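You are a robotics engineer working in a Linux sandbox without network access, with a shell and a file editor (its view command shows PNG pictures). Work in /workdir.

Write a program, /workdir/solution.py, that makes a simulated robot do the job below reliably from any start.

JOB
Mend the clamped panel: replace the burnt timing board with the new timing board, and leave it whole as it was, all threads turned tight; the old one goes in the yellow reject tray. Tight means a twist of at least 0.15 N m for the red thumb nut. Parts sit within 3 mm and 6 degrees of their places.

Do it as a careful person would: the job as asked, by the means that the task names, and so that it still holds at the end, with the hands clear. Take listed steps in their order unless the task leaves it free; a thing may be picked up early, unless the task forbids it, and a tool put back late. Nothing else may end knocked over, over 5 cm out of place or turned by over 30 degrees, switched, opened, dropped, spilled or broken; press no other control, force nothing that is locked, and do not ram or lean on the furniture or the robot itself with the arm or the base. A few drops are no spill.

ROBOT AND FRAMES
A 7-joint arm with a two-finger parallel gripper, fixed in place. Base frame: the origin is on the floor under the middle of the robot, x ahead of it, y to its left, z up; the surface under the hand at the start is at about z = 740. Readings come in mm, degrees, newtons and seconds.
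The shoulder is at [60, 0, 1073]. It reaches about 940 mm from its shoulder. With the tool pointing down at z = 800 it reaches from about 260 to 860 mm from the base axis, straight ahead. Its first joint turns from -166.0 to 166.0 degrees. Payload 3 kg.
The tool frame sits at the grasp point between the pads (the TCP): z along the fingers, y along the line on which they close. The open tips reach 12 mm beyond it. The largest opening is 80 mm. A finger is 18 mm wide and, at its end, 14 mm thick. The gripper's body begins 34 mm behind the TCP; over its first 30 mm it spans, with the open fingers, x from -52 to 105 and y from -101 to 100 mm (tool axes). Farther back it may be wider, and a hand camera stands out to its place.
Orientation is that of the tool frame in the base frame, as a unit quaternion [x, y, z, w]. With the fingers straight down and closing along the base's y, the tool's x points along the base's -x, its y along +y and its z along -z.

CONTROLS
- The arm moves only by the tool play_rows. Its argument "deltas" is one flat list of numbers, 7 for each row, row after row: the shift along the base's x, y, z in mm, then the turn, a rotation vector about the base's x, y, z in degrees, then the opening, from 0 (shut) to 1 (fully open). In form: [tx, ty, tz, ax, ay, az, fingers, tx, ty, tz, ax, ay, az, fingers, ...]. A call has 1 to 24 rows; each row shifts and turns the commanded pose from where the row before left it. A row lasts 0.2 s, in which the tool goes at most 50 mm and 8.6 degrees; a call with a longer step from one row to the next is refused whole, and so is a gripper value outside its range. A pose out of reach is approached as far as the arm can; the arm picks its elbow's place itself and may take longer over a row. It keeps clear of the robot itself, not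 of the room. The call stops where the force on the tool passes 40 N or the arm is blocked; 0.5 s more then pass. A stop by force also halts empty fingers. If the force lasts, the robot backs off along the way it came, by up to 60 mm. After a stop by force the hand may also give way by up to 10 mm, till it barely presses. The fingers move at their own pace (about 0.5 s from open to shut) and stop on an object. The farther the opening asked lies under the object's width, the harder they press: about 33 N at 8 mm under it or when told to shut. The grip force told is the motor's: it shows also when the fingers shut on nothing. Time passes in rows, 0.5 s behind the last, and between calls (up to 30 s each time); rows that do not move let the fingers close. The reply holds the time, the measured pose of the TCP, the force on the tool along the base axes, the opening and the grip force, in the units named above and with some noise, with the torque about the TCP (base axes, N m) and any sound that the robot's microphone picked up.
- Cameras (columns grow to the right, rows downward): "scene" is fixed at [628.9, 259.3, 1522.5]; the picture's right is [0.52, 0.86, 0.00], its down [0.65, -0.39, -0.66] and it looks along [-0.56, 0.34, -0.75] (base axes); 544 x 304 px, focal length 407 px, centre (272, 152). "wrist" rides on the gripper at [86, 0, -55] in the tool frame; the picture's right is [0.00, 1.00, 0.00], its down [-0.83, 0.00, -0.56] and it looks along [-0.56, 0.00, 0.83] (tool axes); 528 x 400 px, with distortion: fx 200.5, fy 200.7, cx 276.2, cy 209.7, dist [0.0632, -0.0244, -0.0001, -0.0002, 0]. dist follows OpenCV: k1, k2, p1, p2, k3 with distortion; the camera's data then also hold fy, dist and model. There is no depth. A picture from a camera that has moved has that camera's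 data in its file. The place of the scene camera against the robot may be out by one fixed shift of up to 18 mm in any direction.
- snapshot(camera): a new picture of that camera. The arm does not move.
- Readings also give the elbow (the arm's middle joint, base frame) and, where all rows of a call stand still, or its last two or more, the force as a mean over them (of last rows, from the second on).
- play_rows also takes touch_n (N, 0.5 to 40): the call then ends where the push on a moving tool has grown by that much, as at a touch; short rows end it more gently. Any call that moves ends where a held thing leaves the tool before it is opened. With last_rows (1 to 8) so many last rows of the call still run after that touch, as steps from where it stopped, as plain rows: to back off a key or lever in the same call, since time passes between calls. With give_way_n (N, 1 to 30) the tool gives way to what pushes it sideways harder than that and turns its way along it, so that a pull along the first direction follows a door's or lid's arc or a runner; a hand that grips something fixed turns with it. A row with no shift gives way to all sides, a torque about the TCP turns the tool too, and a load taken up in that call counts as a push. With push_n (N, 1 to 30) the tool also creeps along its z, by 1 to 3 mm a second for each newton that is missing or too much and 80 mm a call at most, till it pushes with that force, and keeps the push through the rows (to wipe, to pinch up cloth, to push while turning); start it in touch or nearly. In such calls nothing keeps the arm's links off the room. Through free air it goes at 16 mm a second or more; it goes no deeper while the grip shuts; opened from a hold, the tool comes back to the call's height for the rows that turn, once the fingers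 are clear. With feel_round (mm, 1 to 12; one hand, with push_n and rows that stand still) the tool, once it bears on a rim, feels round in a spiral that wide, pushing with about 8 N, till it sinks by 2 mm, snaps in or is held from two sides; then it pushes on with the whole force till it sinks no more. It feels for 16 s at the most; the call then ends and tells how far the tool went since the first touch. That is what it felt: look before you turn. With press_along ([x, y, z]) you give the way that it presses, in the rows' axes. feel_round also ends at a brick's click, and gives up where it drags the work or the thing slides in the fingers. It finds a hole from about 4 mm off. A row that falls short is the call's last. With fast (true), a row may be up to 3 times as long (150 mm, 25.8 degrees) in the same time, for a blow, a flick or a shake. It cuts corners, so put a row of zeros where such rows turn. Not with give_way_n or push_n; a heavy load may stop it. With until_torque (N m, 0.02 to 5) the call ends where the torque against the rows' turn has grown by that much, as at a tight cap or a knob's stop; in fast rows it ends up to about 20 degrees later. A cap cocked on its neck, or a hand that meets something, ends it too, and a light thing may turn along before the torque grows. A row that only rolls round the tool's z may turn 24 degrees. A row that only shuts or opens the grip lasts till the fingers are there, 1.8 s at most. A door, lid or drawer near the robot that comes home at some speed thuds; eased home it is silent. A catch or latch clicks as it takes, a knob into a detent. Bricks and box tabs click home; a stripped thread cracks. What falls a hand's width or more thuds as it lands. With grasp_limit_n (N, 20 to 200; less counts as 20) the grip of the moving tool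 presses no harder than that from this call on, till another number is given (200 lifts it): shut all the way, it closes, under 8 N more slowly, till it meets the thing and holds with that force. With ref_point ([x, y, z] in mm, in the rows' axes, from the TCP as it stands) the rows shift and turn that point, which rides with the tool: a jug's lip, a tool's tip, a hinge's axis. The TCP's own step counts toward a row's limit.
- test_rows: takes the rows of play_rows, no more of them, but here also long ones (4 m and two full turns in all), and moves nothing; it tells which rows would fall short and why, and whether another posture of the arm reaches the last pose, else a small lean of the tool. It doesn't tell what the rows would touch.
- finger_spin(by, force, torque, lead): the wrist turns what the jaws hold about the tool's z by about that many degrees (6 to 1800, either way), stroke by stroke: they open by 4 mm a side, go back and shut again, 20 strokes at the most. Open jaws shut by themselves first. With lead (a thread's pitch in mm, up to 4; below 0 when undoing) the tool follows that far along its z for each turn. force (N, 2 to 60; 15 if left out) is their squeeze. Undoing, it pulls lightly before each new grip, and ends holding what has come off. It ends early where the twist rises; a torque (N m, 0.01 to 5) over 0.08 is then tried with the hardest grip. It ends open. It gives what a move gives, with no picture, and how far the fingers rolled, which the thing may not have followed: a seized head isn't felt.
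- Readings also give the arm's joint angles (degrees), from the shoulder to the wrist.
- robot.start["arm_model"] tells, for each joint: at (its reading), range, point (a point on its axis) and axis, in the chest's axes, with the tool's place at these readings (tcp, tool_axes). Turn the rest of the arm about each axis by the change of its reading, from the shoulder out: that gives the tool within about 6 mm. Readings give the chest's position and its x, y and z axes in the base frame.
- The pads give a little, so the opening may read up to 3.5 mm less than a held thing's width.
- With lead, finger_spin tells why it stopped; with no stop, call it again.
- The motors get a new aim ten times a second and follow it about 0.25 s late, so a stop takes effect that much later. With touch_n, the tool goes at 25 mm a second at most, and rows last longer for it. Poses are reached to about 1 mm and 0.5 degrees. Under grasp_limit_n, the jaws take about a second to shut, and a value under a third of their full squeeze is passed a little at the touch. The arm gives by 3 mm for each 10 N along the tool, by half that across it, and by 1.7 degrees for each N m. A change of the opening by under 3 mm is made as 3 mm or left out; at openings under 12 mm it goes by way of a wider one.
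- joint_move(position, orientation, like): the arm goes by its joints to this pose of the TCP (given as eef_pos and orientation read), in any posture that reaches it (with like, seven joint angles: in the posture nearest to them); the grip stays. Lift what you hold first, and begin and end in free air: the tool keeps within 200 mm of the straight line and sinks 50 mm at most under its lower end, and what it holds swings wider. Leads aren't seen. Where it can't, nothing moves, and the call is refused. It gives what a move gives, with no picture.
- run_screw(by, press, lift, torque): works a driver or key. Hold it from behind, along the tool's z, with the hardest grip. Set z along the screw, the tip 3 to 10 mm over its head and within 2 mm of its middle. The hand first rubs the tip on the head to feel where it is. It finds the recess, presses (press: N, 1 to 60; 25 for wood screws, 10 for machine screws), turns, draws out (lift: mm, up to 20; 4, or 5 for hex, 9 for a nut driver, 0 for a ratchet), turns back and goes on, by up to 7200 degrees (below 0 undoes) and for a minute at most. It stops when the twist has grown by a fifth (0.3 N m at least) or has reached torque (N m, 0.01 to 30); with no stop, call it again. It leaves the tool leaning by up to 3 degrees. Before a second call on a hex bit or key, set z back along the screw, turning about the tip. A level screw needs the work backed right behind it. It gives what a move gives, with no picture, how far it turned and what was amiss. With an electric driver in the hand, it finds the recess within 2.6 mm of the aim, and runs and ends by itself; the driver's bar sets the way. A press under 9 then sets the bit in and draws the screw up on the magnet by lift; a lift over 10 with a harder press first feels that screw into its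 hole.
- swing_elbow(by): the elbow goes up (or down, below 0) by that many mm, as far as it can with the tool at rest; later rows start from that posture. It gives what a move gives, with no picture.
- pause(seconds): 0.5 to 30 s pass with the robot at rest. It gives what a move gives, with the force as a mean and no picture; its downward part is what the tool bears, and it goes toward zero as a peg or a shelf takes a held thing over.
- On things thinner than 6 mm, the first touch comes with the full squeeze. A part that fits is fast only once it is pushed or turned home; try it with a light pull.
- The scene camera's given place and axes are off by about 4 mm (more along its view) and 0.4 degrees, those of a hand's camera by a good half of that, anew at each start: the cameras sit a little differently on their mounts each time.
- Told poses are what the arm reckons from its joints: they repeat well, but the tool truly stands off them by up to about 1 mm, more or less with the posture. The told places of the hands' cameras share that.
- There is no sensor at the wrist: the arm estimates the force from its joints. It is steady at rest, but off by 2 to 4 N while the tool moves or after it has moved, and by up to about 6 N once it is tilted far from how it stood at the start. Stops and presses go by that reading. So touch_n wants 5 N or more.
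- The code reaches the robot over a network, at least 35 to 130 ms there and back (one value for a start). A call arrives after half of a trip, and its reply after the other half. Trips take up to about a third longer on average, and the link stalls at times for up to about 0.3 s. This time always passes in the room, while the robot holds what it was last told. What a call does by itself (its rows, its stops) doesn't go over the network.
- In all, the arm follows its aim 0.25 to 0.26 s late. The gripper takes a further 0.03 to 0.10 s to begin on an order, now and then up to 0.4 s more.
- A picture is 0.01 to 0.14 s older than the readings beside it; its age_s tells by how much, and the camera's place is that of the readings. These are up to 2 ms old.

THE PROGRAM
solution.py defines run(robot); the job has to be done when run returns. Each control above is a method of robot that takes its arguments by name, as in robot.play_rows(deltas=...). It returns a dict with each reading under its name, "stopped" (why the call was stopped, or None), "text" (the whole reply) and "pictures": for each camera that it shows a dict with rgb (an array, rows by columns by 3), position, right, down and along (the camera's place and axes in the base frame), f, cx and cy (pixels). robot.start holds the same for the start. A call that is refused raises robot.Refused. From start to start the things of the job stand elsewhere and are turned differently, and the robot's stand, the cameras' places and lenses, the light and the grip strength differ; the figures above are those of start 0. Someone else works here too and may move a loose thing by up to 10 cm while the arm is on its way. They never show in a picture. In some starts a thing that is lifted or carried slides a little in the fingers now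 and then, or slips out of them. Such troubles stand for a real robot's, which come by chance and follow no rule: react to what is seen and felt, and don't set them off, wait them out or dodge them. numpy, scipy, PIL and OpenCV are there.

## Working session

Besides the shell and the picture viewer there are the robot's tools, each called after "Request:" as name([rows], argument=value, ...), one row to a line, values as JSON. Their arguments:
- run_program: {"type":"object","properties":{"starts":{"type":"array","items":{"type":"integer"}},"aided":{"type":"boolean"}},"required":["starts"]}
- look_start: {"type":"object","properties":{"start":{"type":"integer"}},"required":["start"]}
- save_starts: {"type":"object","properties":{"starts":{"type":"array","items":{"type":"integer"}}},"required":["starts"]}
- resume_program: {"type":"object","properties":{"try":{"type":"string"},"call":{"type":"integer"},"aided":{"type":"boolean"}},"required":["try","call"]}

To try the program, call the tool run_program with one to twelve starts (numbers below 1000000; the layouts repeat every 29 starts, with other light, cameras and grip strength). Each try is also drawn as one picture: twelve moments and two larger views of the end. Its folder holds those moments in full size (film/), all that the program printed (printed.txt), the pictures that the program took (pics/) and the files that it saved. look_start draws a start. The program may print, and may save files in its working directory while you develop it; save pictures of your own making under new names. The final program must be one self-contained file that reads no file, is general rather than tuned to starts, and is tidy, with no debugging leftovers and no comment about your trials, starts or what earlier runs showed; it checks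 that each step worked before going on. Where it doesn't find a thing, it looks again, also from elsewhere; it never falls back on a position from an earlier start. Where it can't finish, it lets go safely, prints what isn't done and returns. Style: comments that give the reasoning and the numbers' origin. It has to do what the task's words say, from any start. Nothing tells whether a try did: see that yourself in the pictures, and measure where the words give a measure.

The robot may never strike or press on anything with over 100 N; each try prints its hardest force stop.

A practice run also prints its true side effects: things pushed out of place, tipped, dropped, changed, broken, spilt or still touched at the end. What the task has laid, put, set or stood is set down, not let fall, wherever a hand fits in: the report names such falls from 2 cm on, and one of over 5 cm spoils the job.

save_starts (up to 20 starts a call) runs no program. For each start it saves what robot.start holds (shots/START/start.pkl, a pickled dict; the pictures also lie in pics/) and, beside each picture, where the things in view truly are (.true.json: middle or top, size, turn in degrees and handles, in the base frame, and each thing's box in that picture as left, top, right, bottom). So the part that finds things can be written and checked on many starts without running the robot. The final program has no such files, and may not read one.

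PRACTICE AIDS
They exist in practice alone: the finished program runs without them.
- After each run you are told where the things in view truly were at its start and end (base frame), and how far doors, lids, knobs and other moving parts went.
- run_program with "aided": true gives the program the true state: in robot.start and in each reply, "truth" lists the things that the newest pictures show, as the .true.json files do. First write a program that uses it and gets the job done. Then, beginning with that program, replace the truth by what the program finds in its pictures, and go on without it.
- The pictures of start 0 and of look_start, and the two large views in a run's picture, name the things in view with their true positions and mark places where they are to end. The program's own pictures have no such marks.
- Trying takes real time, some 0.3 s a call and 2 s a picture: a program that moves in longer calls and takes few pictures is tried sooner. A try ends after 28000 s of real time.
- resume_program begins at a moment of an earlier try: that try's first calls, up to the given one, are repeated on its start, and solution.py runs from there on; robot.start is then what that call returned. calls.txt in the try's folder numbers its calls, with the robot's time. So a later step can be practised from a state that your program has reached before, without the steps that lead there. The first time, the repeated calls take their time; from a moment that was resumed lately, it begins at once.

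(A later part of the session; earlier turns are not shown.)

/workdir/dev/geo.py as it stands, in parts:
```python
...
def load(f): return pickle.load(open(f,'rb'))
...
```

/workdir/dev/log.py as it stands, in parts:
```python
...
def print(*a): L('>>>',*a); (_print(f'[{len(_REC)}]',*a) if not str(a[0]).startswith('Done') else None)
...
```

Request:
run_program(starts=[42,15,16,32,11,30,33,34,36,38,39,43], aided=true)

```text
start 42: the program ran to its end; ended at 740 s after 463 calls; force stops 0; side effects: none; picture: runs/028_start42/film.png
truly, at the start (base frame, mm): new timing board middle [214.0, 527.0, 761.0], turned 27.0 degrees; shield cover middle [30.0, 691.0, 789.0], turned 0.0 degrees; red thumb nut middle [-17.0, 713.0, 797.0], turned 0.0 degrees; red thumb nut middle [77.0, 713.0, 797.0], turned 0.0 degrees; yellow reject tray top [270.0, 733.0, 744.0], turned 180.0 degrees
truly, at the end (base frame, mm): shield cover middle [30.0, 691.0, 789.0], turned 0.0 degrees; red thumb nut middle [-17.0, 713.0, 797.0], turned 52.0 degrees; red thumb nut middle [77.0, 713.0, 797.0], turned 50.0 degrees; burnt timing board middle [269.0, 733.0, 747.0], turned 89.0 degrees; yellow reject tray top [270.0, 733.0, 744.0], turned 180.0 degrees; yellow reject tray middle [270.0, 733.0, 751.0], turned 0.0 degrees; board rest middle [214.0, 527.0, 749.0], turned 27.0 degrees; timing board leaflet middle [129.0, 1007.0, 873.0], turned 4.0 degrees; clear lens middle [-188.0, 768.0, 755.0], turned 180.0 degrees; clear lens middle [-188.0, 813.0, 755.0], turned 180.0 degrees; push rivet middle [-188.0, 858.0, 751.0], turned 180.0 degrees; clear lens middle [-232.0, 768.0, 755.0], turned 180.0 degrees; corner guide middle [-188.0, 903.0, 760.0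], turned 0.0 degrees; clear lens middle [-232.0, 813.0, 755.0], turned 180.0 degrees; push rivet middle [-232.0, 858.0, 751.0], turned 180.0 degrees; pink parts mat middle [-232.0, 858.0, 745.0], turned 0.0 degrees
truly, parts that move: small brown carton left wall turns from 90 (shut) to 0 (open) degrees: 2 at the start, 2 to 2 on the way, 2 at the end; small brown carton left top flap turns from 90 (shut) to 0 (open) degrees: 0 at the start, 0 to 0 on the way, 0 at the end; small brown carton left bottom flap turns from 90 (shut) to 0 (open) degrees: 0 at the start, 0 to 0 on the way, 0 at the end; small brown carton front bottom flap turns from 90 (shut) to 0 (open) degrees: 0 at the start, 0 to 0 on the way, 0 at the end; small brown carton front top flap turns from 90 (shut) to 0 (open) degrees: 0 at the start, 0 to 0 on the way, 0 at the end
end

start 15: the program ran to its end; ended at 738 s after 453 calls; force stops 0; side effects: none; picture: runs/028_start15/film.png
truly, at the start (base frame, mm): new timing board middle [357.0, 476.0, 761.0], turned 19.0 degrees; shield cover middle [180.0, 641.0, 789.0], turned 0.0 degrees; red thumb nut middle [133.0, 663.0, 797.0], turned 0.0 degrees; red thumb nut middle [227.0, 663.0, 797.0], turned 0.0 degrees; yellow reject tray top [420.0, 683.0, 744.0], turned 180.0 degrees; board rest middle [357.0, 476.0, 749.0], turned 19.0 degrees; yellow reject tray middle [420.0, 683.0, 751.0], turned 0.0 degrees; small brown carton left bottom flap middle [630.0, 493.0, 748.0], turned to 0.0 degrees (shut 90.0, open 0.0)
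truly, at the end (base frame, mm): shield cover middle [180.0, 641.0, 789.0], turned 0.0 degrees; red thumb nut middle [133.0, 663.0, 797.0], turned 62.0 degrees; red thumb nut middle [227.0, 663.0, 797.0], turned 41.0 degrees; burnt timing board middle [420.0, 685.0, 747.0], turned 89.0 degrees; yellow reject tray top [420.0, 683.0, 744.0], turned 180.0 degrees; yellow reject tray middle [420.0, 683.0, 751.0], turned 0.0 degrees; timing board leaflet middle [320.0, 920.0, 873.0], turned -4.0 degrees; board rest middle [357.0, 476.0, 749.0], turned 19.0 degrees; clear lens middle [-38.0, 718.0, 755.0], turned 180.0 degrees; clear lens middle [-38.0, 763.0, 755.0], turned 180.0 degrees; push rivet middle [-38.0, 808.0, 751.0], turned 180.0 degrees; clear lens middle [-82.0, 718.0, 755.0], turned 180.0 degrees; corner guide middle [-38.0, 853.0, 760.0], turned 0.0 degrees; clear lens middle [-82.0, 763.0, 755.0], turned 180.0 degrees; push rivet middle [-82.0, 808.0, 751.0], turned 180.0 degrees; pink parts mat middle [-82.0, 808.0, 745.0], turned 0.0 degrees
truly, parts that move: small brown carton left bottom flap turns from 90 (shut) to 0 (open) degrees: 0 at the start, 0 to 0 on the way, 0 at the end; small brown carton left wall turns from 90 (shut) to 0 (open) degrees: 2 at the start, 2 to 2 on the way, 2 at the end; small brown carton left top flap turns from 90 (shut) to 0 (open) degrees: 0 at the start, 0 to 0 on the way, 0 at the end; small brown carton front top flap turns from 90 (shut) to 0 (open) degrees: 0 at the start, 0 to 0 on the way, 0 at the end; small brown carton front bottom flap turns from 90 (shut) to 0 (open) degrees: 0 at the start, 0 to 0 on the way, 0 at the end
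end

start 16: the program ran to its end; ended at 721 s after 457 calls; force stops 0; side effects: none; picture: runs/028_start16/film.png
truly, at the start (base frame, mm): new timing board middle [159.0, 538.0, 761.0], turned -10.0 degrees; shield cover middle [30.0, 691.0, 789.0], turned 0.0 degrees; red thumb nut middle [-17.0, 713.0, 797.0], turned 0.0 degrees; red thumb nut middle [77.0, 713.0, 797.0], turned 0.0 degrees; yellow reject tray top [270.0, 733.0, 744.0], turned -180.0 degrees; board rest middle [159.0, 538.0, 749.0], turned -10.0 degrees
truly, at the end (base frame, mm): shield cover middle [31.0, 691.0, 789.0], turned 0.0 degrees; red thumb nut middle [-17.0, 713.0, 797.0], turned 56.0 degrees; red thumb nut middle [77.0, 713.0, 797.0], turned 68.0 degrees; burnt timing board middle [270.0, 734.0, 747.0], turned 89.0 degrees; yellow reject tray top [270.0, 733.0, 744.0], turned -180.0 degrees; board rest middle [159.0, 538.0, 749.0], turned -10.0 degrees; yellow reject tray middle [270.0, 733.0, 751.0], turned 0.0 degrees; timing board leaflet middle [150.0, 973.0, 873.0], turned -6.0 degrees; clear lens middle [-188.0, 768.0, 755.0], turned -180.0 degrees; clear lens middle [-188.0, 813.0, 755.0], turned -180.0 degrees; push rivet middle [-188.0, 858.0, 751.0], turned -180.0 degrees; clear lens middle [-232.0, 768.0, 755.0], turned -180.0 degrees; corner guide middle [-188.0, 903.0, 760.0], turned 0.0 degrees; clear lens middle [-232.0, 813.0, 755.0], turned -180.0 degrees; push rivet middle [-232.0, 858.0, 751.0], turned -180.0 degrees; pink parts mat middle [-232.0, 858.0, 745.0], turned 0.0 degrees
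truly, parts that move: small brown carton left bottom flap turns from 90 (shut) to 0 (open) degrees: 0 at the start, 0 to 0 on the way, 0 at the end; small brown carton left wall turns from 90 (shut) to 0 (open) degrees: 2 at the start, 2 to 2 on the way, 2 at the end; small brown carton left top flap turns from 90 (shut) to 0 (open) degrees: 0 at the start, 0 to 0 on the way, 0 at the end; small brown carton front bottom flap turns from 90 (shut) to 0 (open) degrees: 0 at the start, 0 to 0 on the way, 0 at the end; small brown carton front top flap turns from 90 (shut) to 0 (open) degrees: 0 at the start, 0 to 0 on the way, 0 at the end; small brown carton back bottom flap turns from 90 (shut) to 0 (open) degrees: 0 at the start, 0 to 0 on the way, 0 at the end; small brown carton back wall turns from 90 (shut) to 0 (open) degrees: 178 at the start, 178 to 178 on the way, 178 at the end
end

start 32: the program ran to its end; ended at 738 s after 458 calls; force stops 0; side effects: none; picture: runs/028_start32/film.png
truly, at the start (base frame, mm): new timing board middle [364.0, 433.0, 761.0], turned 0.0 degrees; shield cover middle [180.0, 591.0, 789.0], turned 0.0 degrees; amber cable link middle [150.0, 573.0, 780.0], turned 0.0 degrees; amber cable link middle [210.0, 573.0, 780.0], turned 0.0 degrees; red thumb nut middle [133.0, 613.0, 797.0], turned 0.0 degrees; red thumb nut middle [227.0, 613.0, 797.0], turned 0.0 degrees; yellow reject tray top [420.0, 633.0, 744.0], turned 180.0 degrees; clear lens middle [-82.0, 668.0, 755.0], turned 180.0 degrees; clear lens middle [-38.0, 668.0, 755.0], turned 180.0 degrees; clear lens middle [-126.0, 668.0, 755.0], turned 180.0 degrees; clear lens middle [-82.0, 713.0, 755.0], turned 180.0 degrees; clear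 lens middle [-38.0, 713.0, 755.0], turned 180.0 degrees; clear lens middle [-126.0, 713.0, 755.0], turned 180.0 degrees; push rivet middle [-82.0, 758.0, 751.0], turned 180.0 degrees; push rivet middle [-38.0, 758.0, 751.0], turned 180.0 degrees
truly, at the end (base frame, mm): shield cover middle [181.0, 591.0, 789.0], turned 0.0 degrees; amber cable link middle [150.0, 573.0, 780.0], turned 0.0 degrees; amber cable link middle [210.0, 573.0, 780.0], turned 0.0 degrees; red thumb nut middle [133.0, 613.0, 797.0], turned 47.0 degrees; red thumb nut middle [227.0, 613.0, 797.0], turned 60.0 degrees; burnt timing board middle [421.0, 635.0, 747.0], turned 89.0 degrees; yellow reject tray top [420.0, 633.0, 744.0], turned 180.0 degrees; yellow reject tray middle [420.0, 633.0, 751.0], turned 0.0 degrees; timing board leaflet middle [325.0, 877.0, 873.0], turned -3.0 degrees; board rest middle [364.0, 433.0, 749.0], turned 0.0 degrees; clear lens middle [-38.0, 668.0, 755.0], turned 180.0 degrees; clear lens middle [-38.0, 713.0, 755.0], turned 180.0 degrees; push rivet middle [-38.0, 758.0, 751.0], turned 180.0 degrees; clear lens middle [-82.0, 668.0, 755.0], turned 180.0 degrees; corner guide middle [-38.0, 803.0, 760.0], turned 0.0 degrees; clear lens middle [-82.0, 713.0, 755.0], turned 180.0 degrees
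truly, parts that move: small brown carton left bottom flap turns from 90 (shut) to 0 (open) degrees: 0 at the start, 0 to 0 on the way, 0 at the end; small brown carton left wall turns from 90 (shut) to 0 (open) degrees: 2 at the start, 2 to 2 on the way, 2 at the end; small brown carton left top flap turns from 90 (shut) to 0 (open) degrees: 0 at the start, 0 to 0 on the way, 0 at the end; small brown carton front top flap turns from 90 (shut) to 0 (open) degrees: 0 at the start, 0 to 0 on the way, 0 at the end; small brown carton front bottom flap turns from 90 (shut) to 0 (open) degrees: 0 at the start, 0 to 0 on the way, 0 at the end
end

start 11: the program ran to its end; ended at 768 s after 471 calls; force stops 0; side effects: none; picture: runs/028_start11/film.png
truly, at the start (base frame, mm): new timing board middle [363.0, 584.0, 761.0], turned 5.0 degrees; shield cover middle [80.0, 691.0, 789.0], turned 0.0 degrees; amber cable link middle [50.0, 673.0, 780.0], turned 0.0 degrees; amber cable link middle [110.0, 673.0, 780.0], turned 0.0 degrees; red thumb nut middle [33.0, 713.0, 797.0], turned 0.0 degrees; red thumb nut middle [127.0, 713.0, 797.0], turned 0.0 degrees; yellow reject tray top [320.0, 733.0, 744.0], turned -180.0 degrees
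truly, at the end (base frame, mm): shield cover middle [81.0, 692.0, 789.0], turned 0.0 degrees; amber cable link middle [50.0, 673.0, 780.0], turned 0.0 degrees; amber cable link middle [110.0, 673.0, 780.0], turned 0.0 degrees; red thumb nut middle [33.0, 713.0, 797.0], turned 54.0 degrees; red thumb nut middle [127.0, 713.0, 797.0], turned 49.0 degrees; burnt timing board middle [320.0, 731.0, 747.0], turned 89.0 degrees; yellow reject tray top [320.0, 733.0, 744.0], turned -180.0 degrees; yellow reject tray middle [320.0, 733.0, 751.0], turned 0.0 degrees; timing board leaflet middle [207.0, 1002.0, 873.0], turned -17.0 degrees; clear lens middle [-138.0, 768.0, 755.0], turned -180.0 degrees; board rest middle [363.0, 584.0, 749.0], turned 5.0 degrees; clear lens middle [-138.0, 813.0, 755.0], turned -180.0 degrees; push rivet middle [-138.0, 858.0, 751.0], turned -180.0 degrees; clear lens middle [-182.0, 768.0, 755.0], turned -180.0 degrees; corner guide middle [-138.0, 903.0, 760.0], turned 0.0 degrees; clear lens middle [-182.0, 813.0, 755.0], turned -180.0 degrees
truly, parts that move: small brown carton left bottom flap turns from 90 (shut) to 0 (open) degrees: 0 at the start, 0 to 0 on the way, 0 at the end; small brown carton left wall turns from 90 (shut) to 0 (open) degrees: 2 at the start, 2 to 2 on the way, 2 at the end; small brown carton left top flap turns from 90 (shut) to 0 (open) degrees: 0 at the start, 0 to 0 on the way, 0 at the end; small brown carton front bottom flap turns from 90 (shut) to 0 (open) degrees: 0 at the start, 0 to 0 on the way, 0 at the end; small brown carton front top flap turns from 90 (shut) to 0 (open) degrees: 0 at the start, 0 to 0 on the way, 0 at the end
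end

start 30: the program ran to its end; ended at 721 s after 460 calls; force stops 0; side effects: none; picture: runs/028_start30/film.png
truly, at the start (base frame, mm): new timing board middle [563.0, 180.0, 761.0], turned -70.0 degrees; shield cover middle [439.0, 468.0, 789.0], turned -45.0 degrees; red thumb nut middle [421.0, 516.0, 797.0], turned -45.0 degrees; red thumb nut middle [488.0, 450.0, 797.0], turned -45.0 degrees; yellow reject tray top [639.0, 327.0, 744.0], turned 135.0 degrees; clear lens middle [339.0, 676.0, 755.0], turned 135.0 degrees; clear lens middle [308.0, 707.0, 755.0], turned 135.0 degrees; clear lens middle [277.0, 738.0, 755.0], turned 135.0 degrees; clear lens middle [371.0, 708.0, 755.0], turned 135.0 degrees; clear lens middle [340.0, 739.0, 755.0], turned 135.0 degrees; clear lens middle [309.0, 770.0, 755.0], turned 135.0 degrees
truly, at the end (base frame, mm): shield cover middle [439.0, 468.0, 789.0], turned -45.0 degrees; red thumb nut middle [421.0, 516.0, 797.0], turned 8.0 degrees; red thumb nut middle [488.0, 450.0, 797.0], turned 4.0 degrees; burnt timing board middle [640.0, 329.0, 747.0], turned 44.0 degrees; yellow reject tray top [639.0, 327.0, 744.0], turned 135.0 degrees; timing board leaflet middle [697.0, 566.0, 873.0], turned -46.0 degrees; yellow reject tray middle [639.0, 327.0, 751.0], turned -45.0 degrees; clear lens middle [339.0, 676.0, 755.0], turned 135.0 degrees; clear lens middle [371.0, 708.0, 755.0], turned 135.0 degrees; board rest middle [563.0, 180.0, 749.0], turned -70.0 degrees; push rivet middle [403.0, 740.0, 751.0], turned 135.0 degrees; clear lens middle [308.0, 707.0, 755.0], turned 135.0 degrees; corner guide middle [435.0, 771.0, 760.0], turned -45.0 degrees; clear lens middle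 [340.0, 739.0, 755.0], turned 135.0 degrees; push rivet middle [372.0, 771.0, 751.0], turned 135.0 degrees; pink parts mat middle [372.0, 771.0, 745.0], turned -45.0 degrees
truly, parts that move: small brown carton left bottom flap turns from 90 (shut) to 0 (open) degrees: 0 at the start, 0 to 0 on the way, 0 at the end; small brown carton left wall turns from 90 (shut) to 0 (open) degrees: 2 at the start, 2 to 2 on the way, 2 at the end; small brown carton left top flap turns from 90 (shut) to 0 (open) degrees: 0 at the start, 0 to 0 on the way, 0 at the end; small brown carton front bottom flap turns from 90 (shut) to 0 (open) degrees: 0 at the start, 0 to 0 on the way, 0 at the end; small brown carton front top flap turns from 90 (shut) to 0 (open) degrees: 0 at the start, 0 to 0 on the way, 0 at the end; small brown carton back bottom flap turns from 90 (shut) to 0 (open) degrees: 0 at the start, 0 to 0 on the way, 0 at the end
end

start 33: the program ran to its end; ended at 741 s after 457 calls; force stops 0; side effects: none; picture: runs/028_start33/film.png
truly, at the start (base frame, mm): new timing board middle [175.0, 417.0, 761.0], turned -18.0 degrees; shield cover middle [30.0, 591.0, 789.0], turned 0.0 degrees; red thumb nut middle [-17.0, 613.0, 797.0], turned 0.0 degrees; red thumb nut middle [77.0, 613.0, 797.0], turned 0.0 degrees; yellow reject tray top [270.0, 633.0, 744.0], turned 180.0 degrees; small brown carton left bottom flap middle [480.0, 443.0, 748.0], turned to 0.0 degrees (shut 90.0, open 0.0); small brown carton front bottom flap middle [515.0, 439.0, 742.0], turned to 0.0 degrees (shut 90.0, open 0.0); small brown carton left wall middle [480.0, 523.0, 748.0], turned to 2.0 degrees (shut 90.0, open 0.0); board rest middle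 [175.0, 417.0, 749.0], turned -18.0 degrees; small brown carton middle [515.0, 523.0, 742.0], turned 0.0 degrees; small brown carton left top flap middle [480.0, 603.0, 748.0], turned to 0.0 degrees (shut 90.0, open 0.0); small brown carton back bottom flap middle [665.0, 439.0, 751.0], turned to 0.0 degrees (shut 90.0, open 0.0); small brown carton front top flap middle [515.0, 607.0, 742.0], turned to 0.0 degrees (shut 90.0, open 0.0)
truly, at the end (base frame, mm): shield cover middle [30.0, 591.0, 789.0], turned 0.0 degrees; red thumb nut middle [-17.0, 613.0, 797.0], turned 22.0 degrees; red thumb nut middle [77.0, 613.0, 797.0], turned 76.0 degrees; burnt timing board middle [271.0, 632.0, 747.0], turned 90.0 degrees; yellow reject tray top [270.0, 633.0, 744.0], turned 180.0 degrees; yellow reject tray middle [270.0, 633.0, 751.0], turned 0.0 degrees; timing board leaflet middle [122.0, 874.0, 873.0], turned -13.0 degrees; board rest middle [175.0, 417.0, 749.0], turned -18.0 degrees; clear lens middle [-188.0, 668.0, 755.0], turned 180.0 degrees; clear lens middle [-188.0, 713.0, 755.0], turned 180.0 degrees; push rivet middle [-188.0, 758.0, 751.0], turned 180.0 degrees; clear lens middle [-232.0, 668.0, 755.0], turned 180.0 degrees; corner guide middle [-188.0, 803.0, 760.0], turned 0.0 degrees; clear lens middle [-232.0, 713.0, 755.0], turned 180.0 degrees; push rivet middle [-232.0, 758.0, 751.0], turned 180.0 degrees; pink parts mat middle [-232.0, 758.0, 745.0], turned 0.0 degrees
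truly, parts that move: small brown carton left bottom flap turns from 90 (shut) to 0 (open) degrees: 0 at the start, 0 to 0 on the way, 0 at the end; small brown carton front bottom flap turns from 90 (shut) to 0 (open) degrees: 0 at the start, 0 to 0 on the way, 0 at the end; small brown carton left wall turns from 90 (shut) to 0 (open) degrees: 2 at the start, 2 to 2 on the way, 2 at the end; small brown carton left top flap turns from 90 (shut) to 0 (open) degrees: 0 at the start, 0 to 0 on the way, 0 at the end; small brown carton back bottom flap turns from 90 (shut) to 0 (open) degrees: 0 at the start, 0 to 0 on the way, 0 at the end; small brown carton front top flap turns from 90 (shut) to 0 (open) degrees: 0 at the start, 0 to 0 on the way, 0 at the end
end

start 34: the program ran to its end; ended at 718 s after 464 calls; force stops 0; side effects: none; picture: runs/028_start34/film.png
truly, at the start (base frame, mm): new timing board middle [361.0, 222.0, 761.0], turned -41.0 degrees; shield cover middle [404.0, 432.0, 789.0], turned -45.0 degrees; red thumb nut middle [386.0, 481.0, 797.0], turned -45.0 degrees; red thumb nut middle [453.0, 414.0, 797.0], turned -45.0 degrees; yellow reject tray top [603.0, 292.0, 744.0], turned 135.0 degrees; board rest middle [361.0, 222.0, 749.0], turned -41.0 degrees; yellow reject tray middle [603.0, 292.0, 751.0], turned -45.0 degrees; small brown carton left bottom flap middle [617.0, 9.0, 748.0], turned to 0.0 degrees (shut 90.0, open 0.0); small brown carton left wall middle [674.0, 66.0, 748.0], turned to 2.0 degrees (shut 90.0, open 0.0)
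truly, at the end (base frame, mm): shield cover middle [404.0, 432.0, 789.0], turned -45.0 degrees; red thumb nut middle [386.0, 481.0, 797.0], turned -1.0 degrees; red thumb nut middle [453.0, 414.0, 797.0], turned 26.0 degrees; burnt timing board middle [602.0, 292.0, 747.0], turned 43.0 degrees; yellow reject tray top [603.0, 292.0, 744.0], turned 135.0 degrees; timing board leaflet middle [694.0, 507.0, 873.0], turned -45.0 degrees; yellow reject tray middle [603.0, 292.0, 751.0], turned -45.0 degrees; board rest middle [361.0, 222.0, 749.0], turned -41.0 degrees; clear lens middle [304.0, 641.0, 755.0], turned 135.0 degrees; clear lens middle [336.0, 672.0, 755.0], turned 135.0 degrees; push rivet middle [368.0, 704.0, 751.0], turned 135.0 degrees; clear lens middle [273.0, 672.0, 755.0], turned 135.0 degrees; corner guide middle [400.0, 736.0, 760.0], turned -45.0 degrees; clear lens middle [305.0, 704.0, 755.0], turned 135.0 degrees; push rivet middle [337.0, 735.0, 751.0], turned 135.0 degrees; pink parts mat middle [337.0, 735.0, 745.0], turned -45.0 degrees
truly, parts that move: small brown carton left bottom flap turns from 90 (shut) to 0 (open) degrees: 0 at the start, 0 to 0 on the way, 0 at the end; small brown carton left wall turns from 90 (shut) to 0 (open) degrees: 2 at the start, 2 to 2 on the way, 2 at the end; small brown carton left top flap turns from 90 (shut) to 0 (open) degrees: 0 at the start, 0 to 0 on the way, 0 at the end; small brown carton front bottom flap turns from 90 (shut) to 0 (open) degrees: 0 at the start, 0 to 0 on the way, 0 at the end; small brown carton front top flap turns from 90 (shut) to 0 (open) degrees: 0 at the start, 0 to 0 on the way, 0 at the end
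end

start 36: the program ran to its end; ended at 724 s after 451 calls; force stops 0; side effects: none; picture: runs/028_start36/film.png
truly, at the start (base frame, mm): new timing board middle [271.0, 523.0, 761.0], turned 31.0 degrees; shield cover middle [30.0, 641.0, 789.0], turned 0.0 degrees; amber cable link middle [0.0, 623.0, 780.0], turned 0.0 degrees; amber cable link middle [60.0, 623.0, 780.0], turned 0.0 degrees; red thumb nut middle [-17.0, 663.0, 797.0], turned 0.0 degrees; red thumb nut middle [77.0, 663.0, 797.0], turned 0.0 degrees; yellow reject tray top [270.0, 683.0, 744.0], turned -180.0 degrees; board rest middle [271.0, 523.0, 749.0], turned 31.0 degrees
truly, at the end (base frame, mm): shield cover middle [31.0, 641.0, 789.0], turned 0.0 degrees; amber cable link middle [0.0, 623.0, 780.0], turned 0.0 degrees; amber cable link middle [60.0, 623.0, 780.0], turned 0.0 degrees; red thumb nut middle [-17.0, 663.0, 797.0], turned 49.0 degrees; red thumb nut middle [77.0, 663.0, 797.0], turned 54.0 degrees; burnt timing board middle [268.0, 682.0, 747.0], turned 90.0 degrees; yellow reject tray top [270.0, 683.0, 744.0], turned -180.0 degrees; timing board leaflet middle [173.0, 889.0, 873.0], turned -1.0 degrees; yellow reject tray middle [270.0, 683.0, 751.0], turned 0.0 degrees; board rest middle [271.0, 523.0, 749.0], turned 31.0 degrees; clear lens middle [-188.0, 718.0, 755.0], turned -180.0 degrees; clear lens middle [-188.0, 763.0, 755.0], turned -180.0 degrees; push rivet middle [-188.0, 808.0, 751.0], turned -180.0 degrees; clear lens middle [-232.0, 718.0, 755.0], turned -180.0 degrees; corner guide middle [-188.0, 853.0, 760.0], turned 0.0 degrees; clear lens middle [-232.0, 763.0, 755.0], turned -180.0 degrees
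truly, parts that move: small brown carton left bottom flap turns from 90 (shut) to 0 (open) degrees: 0 at the start, 0 to 0 on the way, 0 at the end; small brown carton left wall turns from 90 (shut) to 0 (open) degrees: 2 at the start, 2 to 2 on the way, 2 at the end; small brown carton left top flap turns from 90 (shut) to 0 (open) degrees: 0 at the start, 0 to 0 on the way, 0 at the end; small brown carton front bottom flap turns from 90 (shut) to 0 (open) degrees: 0 at the start, 0 to 0 on the way, 0 at the end; small brown carton front top flap turns from 90 (shut) to 0 (open) degrees: 0 at the start, 0 to 0 on the way, 0 at the end
end

start 38: the program ran to its end; ended at 754 s after 462 calls; force stops 0; side effects: none; picture: runs/028_start38/film.png
truly, at the start (base frame, mm): new timing board middle [399.0, 568.0, 761.0], turned 20.0 degrees; shield cover middle [130.0, 691.0, 789.0], turned 0.0 degrees; red thumb nut middle [83.0, 713.0, 797.0], turned 0.0 degrees; red thumb nut middle [177.0, 713.0, 797.0], turned 0.0 degrees; yellow reject tray top [370.0, 733.0, 744.0], turned 180.0 degrees; clear lens middle [-176.0, 768.0, 755.0], turned 180.0 degrees; clear lens middle [-132.0, 768.0, 755.0], turned 180.0 degrees; clear lens middle [-88.0, 768.0, 755.0], turned 180.0 degrees; clear lens middle [-176.0, 813.0, 755.0], turned 180.0 degrees; clear lens middle [-132.0, 813.0, 755.0], turned 180.0 degrees; clear lens middle [-88.0, 813.0, 755.0], turned 180.0 degrees
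truly, at the end (base frame, mm): shield cover middle [130.0, 691.0, 789.0], turned 0.0 degrees; red thumb nut middle [83.0, 713.0, 797.0], turned 58.0 degrees; red thumb nut middle [177.0, 713.0, 797.0], turned 73.0 degrees; burnt timing board middle [370.0, 732.0, 747.0], turned 90.0 degrees; yellow reject tray top [370.0, 733.0, 744.0], turned 180.0 degrees; yellow reject tray middle [370.0, 733.0, 751.0], turned 0.0 degrees; timing board leaflet middle [253.0, 1007.0, 873.0], turned -13.0 degrees; clear lens middle [-88.0, 768.0, 755.0], turned 180.0 degrees; board rest middle [399.0, 568.0, 749.0], turned 20.0 degrees; clear lens middle [-88.0, 813.0, 755.0], turned 180.0 degrees; push rivet middle [-88.0, 858.0, 751.0], turned 180.0 degrees; clear lens middle [-132.0, 768.0, 755.0], turned 180.0 degrees; corner guide middle [-88.0, 903.0, 760.0], turned 0.0 degrees; clear lens middle [-132.0, 813.0, 755.0], turned 180.0 degrees; push rivet middle [-132.0, 858.0, 751.0], turned 180.0 degrees; pink parts mat middle [-132.0, 858.0, 745.0], turned 0.0 degrees
truly, parts that move: small brown carton left bottom flap turns from 90 (shut) to 0 (open) degrees: 0 at the start, 0 to 0 on the way, 0 at the end; small brown carton left wall turns from 90 (shut) to 0 (open) degrees: 2 at the start, 2 to 2 on the way, 2 at the end; small brown carton left top flap turns from 90 (shut) to 0 (open) degrees: 0 at the start, 0 to 0 on the way, 0 at the end; small brown carton front bottom flap turns from 90 (shut) to 0 (open) degrees: 0 at the start, 0 to 0 on the way, 0 at the end; small brown carton front top flap turns from 90 (shut) to 0 (open) degrees: 0 at the start, 0 to 0 on the way, 0 at the end; small brown carton back bottom flap turns from 90 (shut) to 0 (open) degrees: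 0 at the start, 0 to 0 on the way, 0 at the end; small brown carton back wall turns from 90 (shut) to 0 (open) degrees: 178 at the start, 178 to 178 on the way, 178 at the end
end

start 39: the program ran to its end; ended at 780 s after 495 calls; force stops 0; side effects: none; picture: runs/028_start39/film.png
truly, at the start (base frame, mm): new timing board middle [339.0, 569.0, 761.0], turned -14.0 degrees; shield cover middle [130.0, 691.0, 789.0], turned 0.0 degrees; red thumb nut middle [83.0, 713.0, 797.0], turned 0.0 degrees; red thumb nut middle [177.0, 713.0, 797.0], turned 0.0 degrees; yellow reject tray top [370.0, 733.0, 744.0], turned 180.0 degrees; board rest middle [339.0, 569.0, 749.0], turned -14.0 degrees
truly, at the end (base frame, mm): shield cover middle [130.0, 691.0, 789.0], turned 0.0 degrees; red thumb nut middle [83.0, 713.0, 797.0], turned 16.0 degrees; red thumb nut middle [177.0, 713.0, 797.0], turned 33.0 degrees; burnt timing board middle [369.0, 733.0, 747.0], turned 90.0 degrees; yellow reject tray top [370.0, 733.0, 744.0], turned 180.0 degrees; yellow reject tray middle [370.0, 733.0, 751.0], turned 0.0 degrees; board rest middle [339.0, 569.0, 749.0], turned -14.0 degrees; timing board leaflet middle [249.0, 990.0, 873.0], turned 10.0 degrees; clear lens middle [-88.0, 768.0, 755.0], turned 180.0 degrees; clear lens middle [-88.0, 813.0, 755.0], turned 180.0 degrees; push rivet middle [-88.0, 858.0, 751.0], turned 180.0 degrees; clear lens middle [-132.0, 768.0, 755.0], turned 180.0 degrees; corner guide middle [-88.0, 903.0, 760.0], turned 0.0 degrees; clear lens middle [-132.0, 813.0, 755.0], turned 180.0 degrees; push rivet middle [-132.0, 858.0, 751.0], turned 180.0 degrees; pink parts mat middle [-132.0, 858.0,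 745.0], turned 0.0 degrees
truly, parts that move: small brown carton left bottom flap turns from 90 (shut) to 0 (open) degrees: 0 at the start, 0 to 0 on the way, 0 at the end; small brown carton left wall turns from 90 (shut) to 0 (open) degrees: 2 at the start, 2 to 2 on the way, 2 at the end; small brown carton left top flap turns from 90 (shut) to 0 (open) degrees: 0 at the start, 0 to 0 on the way, 0 at the end; small brown carton front bottom flap turns from 90 (shut) to 0 (open) degrees: 0 at the start, 0 to 0 on the way, 0 at the end; small brown carton front top flap turns from 90 (shut) to 0 (open) degrees: 0 at the start, 0 to 0 on the way, 0 at the end
[271] While trying to plug in the left cable link: the left cable link has slid in the fingers.
[328] While trying to put the shield cover on: it slipped out of the fingers.
end

start 43: the program ran to its end; ended at 814 s after 497 calls; force stops 0; side effects: none; picture: runs/028_start43/film.png
truly, at the start (base frame, mm): new timing board middle [452.0, 547.0, 761.0], turned -12.0 degrees; shield cover middle [180.0, 641.0, 789.0], turned 0.0 degrees; red thumb nut middle [133.0, 663.0, 797.0], turned 0.0 degrees; red thumb nut middle [227.0, 663.0, 797.0], turned 0.0 degrees; yellow reject tray top [420.0, 683.0, 744.0], turned 180.0 degrees; board rest middle [452.0, 547.0, 749.0], turned -12.0 degrees; small brown carton left bottom flap middle [630.0, 493.0, 748.0], turned to 0.0 degrees (shut 90.0, open 0.0); yellow reject tray middle [420.0, 683.0, 751.0], turned 0.0 degrees; small brown carton left wall middle [630.0, 573.0, 748.0], turned to 2.0 degrees (shut 90.0, open 0.0); small brown carton front bottom flap middle [665.0, 489.0, 742.0], turned to 0.0 degrees (shut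 90.0, open 0.0); small brown carton middle [665.0, 573.0, 742.0], turned 0.0 degrees
truly, at the end (base frame, mm): shield cover middle [181.0, 642.0, 789.0], turned 0.0 degrees; red thumb nut middle [133.0, 663.0, 797.0], turned 41.0 degrees; red thumb nut middle [227.0, 663.0, 797.0], turned 93.0 degrees; burnt timing board middle [421.0, 685.0, 747.0], turned 90.0 degrees; yellow reject tray top [420.0, 683.0, 744.0], turned 180.0 degrees; timing board leaflet middle [263.0, 909.0, 873.0], turned 5.0 degrees; yellow reject tray middle [420.0, 683.0, 751.0], turned 0.0 degrees; board rest middle [452.0, 547.0, 749.0], turned -12.0 degrees; clear lens middle [-38.0, 718.0, 755.0], turned 180.0 degrees; clear lens middle [-38.0, 763.0, 755.0], turned 180.0 degrees; push rivet middle [-38.0, 808.0, 751.0], turned 180.0 degrees; clear lens middle [-82.0, 718.0, 755.0], turned 180.0 degrees; corner guide middle [-38.0, 853.0, 760.0], turned 0.0 degrees; clear lens middle [-82.0, 763.0, 755.0], turned 180.0 degrees; push rivet middle [-82.0, 808.0, 751.0], turned 180.0 degrees; pink parts mat middle [-82.0, 808.0, 745.0], turned 0.0 degrees
truly, parts that move: small brown carton left bottom flap turns from 90 (shut) to 0 (open) degrees: 0 at the start, 0 to 0 on the way, 0 at the end; small brown carton left wall turns from 90 (shut) to 0 (open) degrees: 2 at the start, 2 to 2 on the way, 2 at the end; small brown carton front bottom flap turns from 90 (shut) to 0 (open) degrees: 0 at the start, 0 to 0 on the way, 0 at the end; small brown carton left top flap turns from 90 (shut) to 0 (open) degrees: 0 at the start, 0 to 0 on the way, 0 at the end; small brown carton front top flap turns from 90 (shut) to 0 (open) degrees: 0 at the start, 0 to 0 on the way, 0 at the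 end
[249] While trying to fit the new timing board: it slipped out of the fingers.
[294] While trying to plug in the left cable link: the left cable link has slid in the fingers.
end
```

```bash
cd /workdir && cat > /tmp/t2.py <<'EOF'
import glob,re,pickle,numpy as np,collections
snd=collections.Counter()
for d in sorted(glob.glob('runs/028_*')):
    R=pickle.load(open(d+'/rec.pkl','rb'))['rec']
    T=[]; F=0
    for n,(nm,k,r) in enumerate(R):
        for l in r['text'].split('\n'):
            if l.startswith('heard'): snd[re.sub(r'[\d.]+','#',l)[:70]]+=1
        if k.get('until_torque') and r['stopped']: T.append('%d:%.2f'%(n,r['wrist_torque'][2]))
        if 'ft_force' in r: F=max(F,np.linalg.norm(r['ft_force']))
    print(d[9:],T,'Fmax %.0f'%F)
print(snd)
EOF
python /tmp/t2.py; grep -h "hold check" runs/028_*/log.txt | awk '{for(i=1;i<=NF;i++) if($i=="doubt") print $(i-1),$(i+1)}' | sort | uniq -c | awk '{printf "%s:%s×%s  ",$2,$3,$1}'; echo; W=210 dev/lg 028_start39 "Done: fit the new" | head -32
```

```text
start11 ['397:-0.09', '399:-0.17', '427:0.08', '465:0.06', '467:-0.32'] Fmax 9
start15 ['379:-0.16', '381:-0.17', '433:0.19', '447:-0.20', '449:-0.03'] Fmax 10
start16 ['364:0.04', '384:0.08', '386:0.03', '451:-0.08', '453:0.19'] Fmax 11
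start30 ['373:-0.03', '387:-0.02', '389:-0.11', '454:-0.12', '456:-0.29'] Fmax 9
start32 ['382:-0.23', '384:-0.33', '420:0.23', '452:0.08', '454:0.03'] Fmax 10
start33 ['384:0.18', '386:0.18', '451:0.05', '453:0.20'] Fmax 10
start34 ['389:-0.29', '391:-0.07', '458:-0.32', '460:0.14'] Fmax 9
start36 ['375:-0.16', '377:-0.37', '445:-0.24', '447:-0.24'] Fmax 10
start38 ['367:0.02', '389:0.08', '391:-0.28', '456:0.21', '458:-0.21'] Fmax 9
start39 ['384:0.32', '402:0.18', '414:-0.22', '416:-0.12', '437:-0.05', '453:0.24', '469:0.27', '475:0.06', '489:-0.08', '491:0.19'] Fmax 9
start42 ['388:0.15', '390:-0.26', '457:-0.10', '459:-0.22'] Fmax 10
start43 ['424:-0.39', '426:-0.06', '451:0.13', '471:-0.15', '491:0.02', '493:-0.11'] Fmax 9
Counter({'heard: pop': 24, 'heard: snap': 24})
board:0.0×24  board:inf×1  cover:0.0×12  link:0.2×1  link:0.3×3  link:0.4×2  link:0.5×8  link:0.6×4  link:0.7×1  link:0.8×3  link:1.1×1  link:1.2×1  link:1.4×1  link:1.8×1  nut:0.1×1  nut:0.2×6  nut:0.3×6  nut:0.4×5  nut:0.5×5  nut:0.6×1  
[260 394s] >>> Done: fit the new timing board
[262 398s] located left cable link [57.78 -164.6 -0.27 0.38 0.17] | est-true [0.79 -0.48 0.92] true yaw 0.0 tilt 0
[265 402s] settled [-0.2 -0. 0.2 -0.2 -0. 0.1] j3 23.5
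[266 403s] feel short 0.4 p [189.1 547.7 755.4] F [0.5, -0.1, 0.8]
[268 404s] holds left cable link g 0 w 30.1 in [-0.9 0. 15.8] sight [0.4 0. 15.9 -0. 0.6] TRUE in hand [-1. -0.3 10.4] yaw -0 tilt 0
[271 409s] hold check left cable link doubt 1.4 sight [0.4 0. 15.9 -0. 0.6] TRUE in hand [-1.2 -0.5 10.4] yaw 0 tilt 0
[271 409s] >>> While trying to plug in the left cable link: the left cable link has slid in the fingers.
[273 413s] spots left cable link [[58.0, -166.0], [84.0, -142.0], [84.0, -190.0]]
[275 420s] feel short -1.8 p [189.9 545.9 754.7] F [-1.5, -1.5, 0.3]
[279 424s] located left cable link [58.99 -166.31 -0.45 -0.23 0.28] | est-true [0.99 -1.22 0.75] true yaw 0.0 tilt 0
[282 426s] settled [0. 0.4 -0.2 0. 0. -0.3] j3 22.2
[283 428s] feel short -0.0 p [190.1 546.2 755.7] F [0.9, -0.7, 0.3]
[285 429s] holds left cable link g 0 w 30.1 in [-0.3 0.3 15.5] sight [0.8 0.3 15.1 -0.9 2.8] TRUE in hand [-1.1 -0.8 11.8] yaw 1 tilt 0
[288 434s] hold check left cable link doubt 0.5 sight [0.8 0.3 15.1 -0.9 2.8] TRUE in hand [-1.4 -0.6 11.8] yaw 0 tilt 0
[288 434s] lined up; tool home [101.72 672.82 790.96 -0.24 0.11]
[290 436s] settled [0.4 -0.3 -0.1 -0.2 0.2 -0.1] j3 24.5
[291 438s] feel short 1.4 p [101.8 673. 792.4] F [-1.0, -0.2, 0.1]
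[292 444s] . {'touch_n': 22} p [101.8, 672.3, 791.1] F [-0.4, 0.4, 0.2] Tz -0.16 w 30.1  23: the force on the tool changed by as much as was ask ['heard: snap'] 
[296 447s] located left cable link [-29.81 -40.39 35.5 0.21 0.19] | est-true [1.6 -0.9 0.41] true yaw 0.0 tilt 0
[296 447s] >>> Done: plug in the left cable link
[298 449s] located right cable link [17.84 -167.04 -0.01 -0.06 0.09] | est-true [0.83 -0.78 1.15] true yaw 0.0 tilt 0
[302 453s] settled [0.1 -0.5 -0.5 0.2 -0. -0.1] j3 23.4
[303 455s] feel short 0.1 p [148.7 545.2 755.7] F [-0.1, -0.7, 0.1]
[305 456s] holds right cable link g 0 w 30.1 in [-0.2 0.2 15.6] sight [0.4 0.2 15. -0.6 3.7] TRUE in hand [-0.7 -0.9 10.8] yaw 0 tilt 0
[308 461s] hold check right cable link doubt 0.2 sight [0.4 0.2 15. -0.6 3.7] TRUE in hand [-0.8 -0.2 10.5] yaw 0 tilt 0
[308 461s] lined up; tool home [161.36 672.77 791.07 -0.25 0.09]
[309 462s] settled [0.6 -0.1 0.2 0.3 0. -0.1] j3 24.8
[310 464s] feel short 0.3 p [161.2 672.5 791.4] F [0.2, -0.9, -0.1]
[311 469s] . {'touch_n': 22} p [161.5, 672.6, 790.3] F [0.5, -0.4, 0.4] Tz 0.05 w 30.1  24: the force on the tool changed by as much as was ask ['heard: snap'] 
[315 473s] located right cable link [30.55 -40.17 35.95 0.28 0.4 ] | est-true [2.02 -0.91 0.92] true yaw 0.0 tilt 0
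[315 473s] >>> Done: plug in the right cable link
[317 477s] located shield cover [-74.56 -170.32 0.07 0.04 1.41] | est-true [0.3 -0.09 1.12] true yaw 0.0 tilt 3
```

```bash
cd /workdir && cat > /tmp/t3.py <<'EOF'
import glob,re,numpy as np
for f in sorted(glob.glob('runs/01[67]_*/log.txt')+glob.glob('runs/02[78]_*/log.txt')):
    sp={}; 
    for l in open(f):
        m=re.search(r'spots (.*?) \[\[(.*?)\]',l)
        if m: sp[m[1]]=np.array(eval(m[2])); continue
        m=re.search(r'Done: take off the (.*)',l)
        if m and m[1] in sp: sp['P'+m[1]]=sp[m[1]]
        m=re.search(r'located (.*?) \[(.*?)\]',l)
        if m and 'P'+m[1] in sp:
            p=np.array(m[2].split(),float); q=sp.pop('P'+m[1])
            if np.linalg.norm(p[:2]-q)>3: print(f[5:-8],m[1],q,p)
EOF
python /tmp/t3.py
```

```text
016_start5 left cable link [ 214. -216.] [ 2.8989e+02 -1.7951e+02 -2.0000e-02 -2.0100e+00  8.2000e-01]
017_start1 right thumb nut [  20. -136.] [  24.58 -173.24    0.53  153.17    1.02]
017_start7 right thumb nut [  20. -134.] [  25.96 -164.54    0.55    0.38    0.89]
028_start39 left thumb nut [-100. -126.] [ -96.27 -129.88   -0.8   -90.4     0.38]
028_start42 right cable link [  18. -164.] [ 1.7760e+01 -2.3345e+02  2.0000e-02 -1.9860e+01  1.7700e+00]
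```

```bash
cd /workdir && cat > /tmp/t4.py <<'EOF'
import glob,re,pickle,numpy as np,sys
from scipy.spatial.transform import Rotation as Ro
def yaw(r): m=Ro.from_quat(r['orientation']).as_matrix(); return np.degrees(np.arctan2(m[1,0],m[0,0]))
tot={4:[0,0],8:[0,0],12:[0,0]}
for d in sorted(glob.glob('runs/02[78]_*')):
    R=pickle.load(open(d+'/rec.pkl','rb'))['rec']; out=[]; c=0; last=-99
    for n,(nm,k,r) in enumerate(R):
        if k.get('until_torque'):
            if n-last>4: c=0; out.append('|')
            last=n; c+=1; rows=len(k['deltas'])//7-1
            a=(yaw(R[n-1][2])-yaw(r)+180)%360-180
            if r['stopped']: out.append('s%d/%d:%.0f'%(c,rows,a))
    if out: print(d[5:],' '.join(out))
R=pickle.load(open('runs/028_start39/rec.pkl','rb'))['rec']; print(R[415][2]['text']); 
print([t for r in R[::-1] for t in (r[2].get('truth') or []) if 'nut' in t['name']][0])
EOF
python /tmp/t4.py
```

```text
027_start12 | s25/8:16 s26/12:24 | s24/8:89 s25/12:66
027_start17 | s25/8:61 s26/12:25 | s25/8:66 s26/12:21
027_start19 | s10/4:48 s23/8:90 s25/8:78 s26/12:6 | s25/8:19 s26/12:24
027_start29 | s25/8:29 s26/12:10 | s25/8:50 s26/12:11
027_start31 | s23/8:91 s24/12:89 | s25/8:72 s26/12:2
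027_start35 | s25/8:14 s26/12:17 | s25/8:30 s26/12:6
027_start8 | s17/4:86 s25/8:87 s26/12:1 | s13/4:47 s26/8:5 s27/12:16
028_start11 | s25/8:28 s26/12:5 | s6/4:80 s25/8:54 s26/12:19
028_start15 | s25/8:51 s26/12:7 | s18/4:91 s25/8:56 s26/12:28
028_start16 | s15/4:64 s25/8:44 s26/12:20 | s25/8:35 s26/12:3
028_start30 | s18/4:66 s25/8:31 s26/12:28 | s25/8:58 s26/12:19
028_start32 | s25/8:66 s26/12:21 | s10/4:10 s26/8:14 s27/12:8
028_start33 | s25/8:33 s26/12:11 | s25/8:36 s26/12:0
028_start34 | s25/8:69 s26/12:2 | s25/8:37 s26/12:0
028_start36 | s25/8:19 s26/12:18 | s25/8:51 s26/12:14
028_start38 | s15/4:6 s26/8:10 s27/12:10 | s24/8:90 s25/12:10
028_start39 | s10/4:59 s19/4:90 s25/8:86 s26/12:7 | s2/4:35 s10/4:30 s18/4:40 s21/4:27 s28/8:34 s29/12:1
028_start42 | s25/8:15 s26/12:16 | s25/8:58 s26/12:18
028_start43 | s25/8:72 s26/12:1 | s5/4:44 s15/4:29 s25/8:72 s26/12:64
time: 635.4
eef_pos: [84.5, 712.7, 805.0]
orientation: [0.923, 0.385, 0.0, 0.001]
ft_force: [-1.8, -0.6, -0.1]
wrist_torque: [-0.03, -0.14, 0.16]
grip_width: 33.4
finger_force: 0.0
joint angles: [58.2, 57.8, 39.2, 83.1, -41.3, 54.2, -116.3]
elbow: [175.1, 284.1, 1187.0]
joints allow a turn about the tool's z of: [280.0, -100.0]
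chest position: [-0.1, 0.1, 1073.1]
chest axes: [[1.0, 0.0, 0.0], [0.0, 1.0, -0.0001], [0.0, 0.0001, 1.0]]
{'name': 'red thumb nut', 'centre': [83.0, 713.0, 797.0], 'size': [26.0, 26.0, 14.0], 'yaw': 16.0, 'tilt': 0, 'foot_top_z': [790.0, 804.0]}
```

```bash
cd /workdir && sed -n 410,416p runs/028_start39/calls.txt; python - <<'EOF'
import pickle
R=pickle.load(open('/workdir/runs/028_start39/rec.pkl','rb'))['rec']
for n in range(409,416): print(n+1,R[n][0],{a:b for a,b in R[n][1].items() if a!='deltas'},R[n][1]['deltas'][:14],R[n][2]['stopped'],R[n][2]['grip_width'])
EOF
cat > solution.py <<'EOF'
import numpy as np
from scipy.spatial.transform import Rotation as Ro
def yaw(r): m=Ro.from_quat(r['orientation']).as_matrix(); return np.degrees(np.arctan2(m[1,0],m[0,0]))
def run(robot):
    def rows(R,**k): return robot.play_rows(deltas=np.ravel(R).astype(float).tolist(),**k)
    def nut():
        t=robot.snapshot(camera='wrist')['truth']; p=r['eef_pos']
        t=min([x for x in t if 'nut' in x['name']],key=lambda x:np.linalg.norm(np.subtract(x['centre'],p))); return t['yaw']
    def turn(a,w,n=1,still=3): return rows([[0,0,0,0,0,a/n,w]]*n+[[0,0,0,0,0,0,w]]*still)
    r=turn(0,0); print(r['text']); print(nut())
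    r=turn(-42,0,4); out=[]
    for i in range(24):
        r=turn(-4,0); out.append('%.0f/%.0f:%.2f'%(yaw(r),nut(),r['wrist_torque'][2]))
        if 'crack' in r['text'] or r['stopped']: out.append(str(r['stopped'])+r['text'][-80:])
        if yaw(r)<-52: 
            r=turn(0,34/80); out.append('open %.2f'%r['wrist_torque'][2]); r=turn(96,34/80,5); out.append('back %.2f'%r['wrist_torque'][2]); r=turn(0,0); out.append('shut %.2f'%r['wrist_torque'][2])
    print(' '.join(out)); out=[]
    for i in range(12):
        r=turn(3,0); out.append('%.0f/%.0f:%.2f'%(yaw(r),nut(),r['wrist_torque'][2]))
    print(' '.join(out))
EOF
```

```text
410 622.9 s play_rows
411 624.6 s play_rows
412 626.4 s play_rows
413 628.9 s play_rows
414 630.7 s play_rows
415 633.4 s play_rows
416 635.4 s play_rows
410 play_rows {} [0.0, 0.0, 0.0, 0.0, 0.0, 0.0, 0.425, 0.0, 0.0, 0.0, 0.0, 0.0, 22.5, 0.425] None 33.4
411 play_rows {'until_torque': 0.3} [0.0, 0.0, 0.0, 0.0, 0.0, 0.0, 0.0, 0.0, 0.0, -0.0, 0.0, 0.0, -22.5, 0.0] None 23.6
412 play_rows {} [0.0, 0.0, 0.0, 0.0, 0.0, 0.0, 0.425, 0.0, 0.0, 0.0, 0.0, 0.0, 22.5, 0.425] None 33.4
413 play_rows {'until_torque': 0.3} [0.0, 0.0, 0.0, 0.0, 0.0, 0.0, 0.0, 0.0, 0.0, -0.0, 0.0, 0.0, -11.2, 0.0] None 23.6
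414 play_rows {} [0.0, 0.0, 0.0, 0.0, 0.0, 0.0, 0.425, 0.0, 0.0, 0.0, 0.0, 0.0, 22.5, 0.425] None 33.4
415 play_rows {'until_torque': 0.3} [0.0, 0.0, 0.0, 0.0, 0.0, 0.0, 0.0, 0.0, 0.0, -0.0, 0.0, 0.0, -11.2, 0.0] stopped in row 9: the torque grew by the amount asked; the commanded pose is now the measured one 23.6
416 play_rows {} [0.0, 0.0, 0.0, 0.0, 0.0, 0.0, 0.425, 0.0, 0.0, 0.0, 0.0, 0.0, 21.3, 0.425] None 33.4
```

Request:
resume_program(try="028_start39", call=414, aided=true)

```text
start 39: the program ran to its end; ended at 690 s after 78 calls; force stops 0; side effects: tc nut is still touched; picture: runs/029_start39/film.png
truly, at the start (base frame, mm): new timing board middle [339.0, 569.0, 761.0], turned -14.0 degrees; shield cover middle [130.0, 691.0, 789.0], turned 0.0 degrees; red thumb nut middle [83.0, 713.0, 797.0], turned 0.0 degrees; red thumb nut middle [177.0, 713.0, 797.0], turned 0.0 degrees; yellow reject tray top [370.0, 733.0, 744.0], turned 180.0 degrees; board rest middle [339.0, 569.0, 749.0], turned -14.0 degrees
truly, at the end (base frame, mm): shield cover middle [130.0, 691.0, 789.0], turned 0.0 degrees; red thumb nut middle [83.0, 713.0, 797.0], turned 14.0 degrees; red thumb nut middle [93.0, 587.0, 747.0], turned -54.0 degrees; burnt timing board middle [369.0, 733.0, 747.0], turned 90.0 degrees; yellow reject tray top [370.0, 733.0, 744.0], turned 180.0 degrees; clear lens middle [-88.0, 768.0, 755.0], turned 180.0 degrees; clear lens middle [-88.0, 813.0, 755.0], turned 180.0 degrees; clear lens middle [-132.0, 768.0, 755.0], turned 180.0 degrees; push rivet middle [-88.0, 858.0, 751.0], turned 180.0 degrees; clear lens middle [-132.0, 813.0, 755.0], turned 180.0 degrees; corner guide middle [-88.0, 903.0,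 760.0], turned 0.0 degrees; push rivet middle [-132.0, 858.0, 751.0], turned 180.0 degrees; pink parts mat middle [-132.0, 858.0, 745.0], turned 0.0 degrees; clear lens middle [-176.0, 768.0, 755.0], turned 180.0 degrees; clear lens middle [-176.0, 813.0, 755.0], turned 180.0 degrees; diffuser post middle [-132.0, 903.0, 760.0], turned 180.0 degrees
truly, parts that move: small brown carton left bottom flap turns from 90 (shut) to 0 (open) degrees: 0 at the start, 0 to 0 on the way, 0 at the end; small brown carton left wall turns from 90 (shut) to 0 (open) degrees: 2 at the start, 2 to 2 on the way, 2 at the end; small brown carton left top flap turns from 90 (shut) to 0 (open) degrees: 0 at the start, 0 to 0 on the way, 0 at the end; small brown carton front bottom flap turns from 90 (shut) to 0 (open) degrees: 0 at the start, 0 to 0 on the way, 0 at the end
time: 632.2
eef_pos: [84.5, 712.3, 805.3]
orientation: [0.924, 0.383, 0.002, 0.002]
ft_force: [-2.0, 0.5, -0.3]
mean force: [-1.23, -0.79, -0.29]
wrist_torque: [0.2, 0.03, -0.13]
grip_width: 23.6
finger_force: 29.7
joint angles: [58.3, 57.7, 39.1, 83.1, -41.4, 54.2, -116.0]
elbow: [174.2, 284.1, 1188.0]
joints allow a turn about the tool's z of: [280.0, -100.0]
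chest position: [-0.1, 0.0, 1073.1]
chest axes: [[1.0, 0.0, 0.0], [0.0, 1.0, 0.0], [0.0, 0.0, 1.0]]
112.0
-1/66:0.18 -5/62:0.18 -9/58:0.11 -13/54:0.18 -17/50:0.03 -21/46:0.05 -25/42:0.07 -29/38:0.05 -33/34:0.03 -37/30:0.14 -41/26:0.11 -45/23:0.15 -49/19:0.10 -53/15:0.28 open 0.08 back -0.15 shut -0.26 39/15:-0.23 35/13:0.02 31/10:0.13 28/7:0.17 23/3:0.28 20/-1:0.21 16/-4:0.35 12/-5:0.15 7/-5:0.13 4/-6:0.05
6/-6:0.01 9/-6:0.14 12/-6:0.09 15/-6:-0.01 18/-5:-0.30 21/-3:-0.24 24/0:-0.31 27/2:-0.22 30/5:-0.26 33/8:-0.08 36/11:0.01 39/14:-0.17
```

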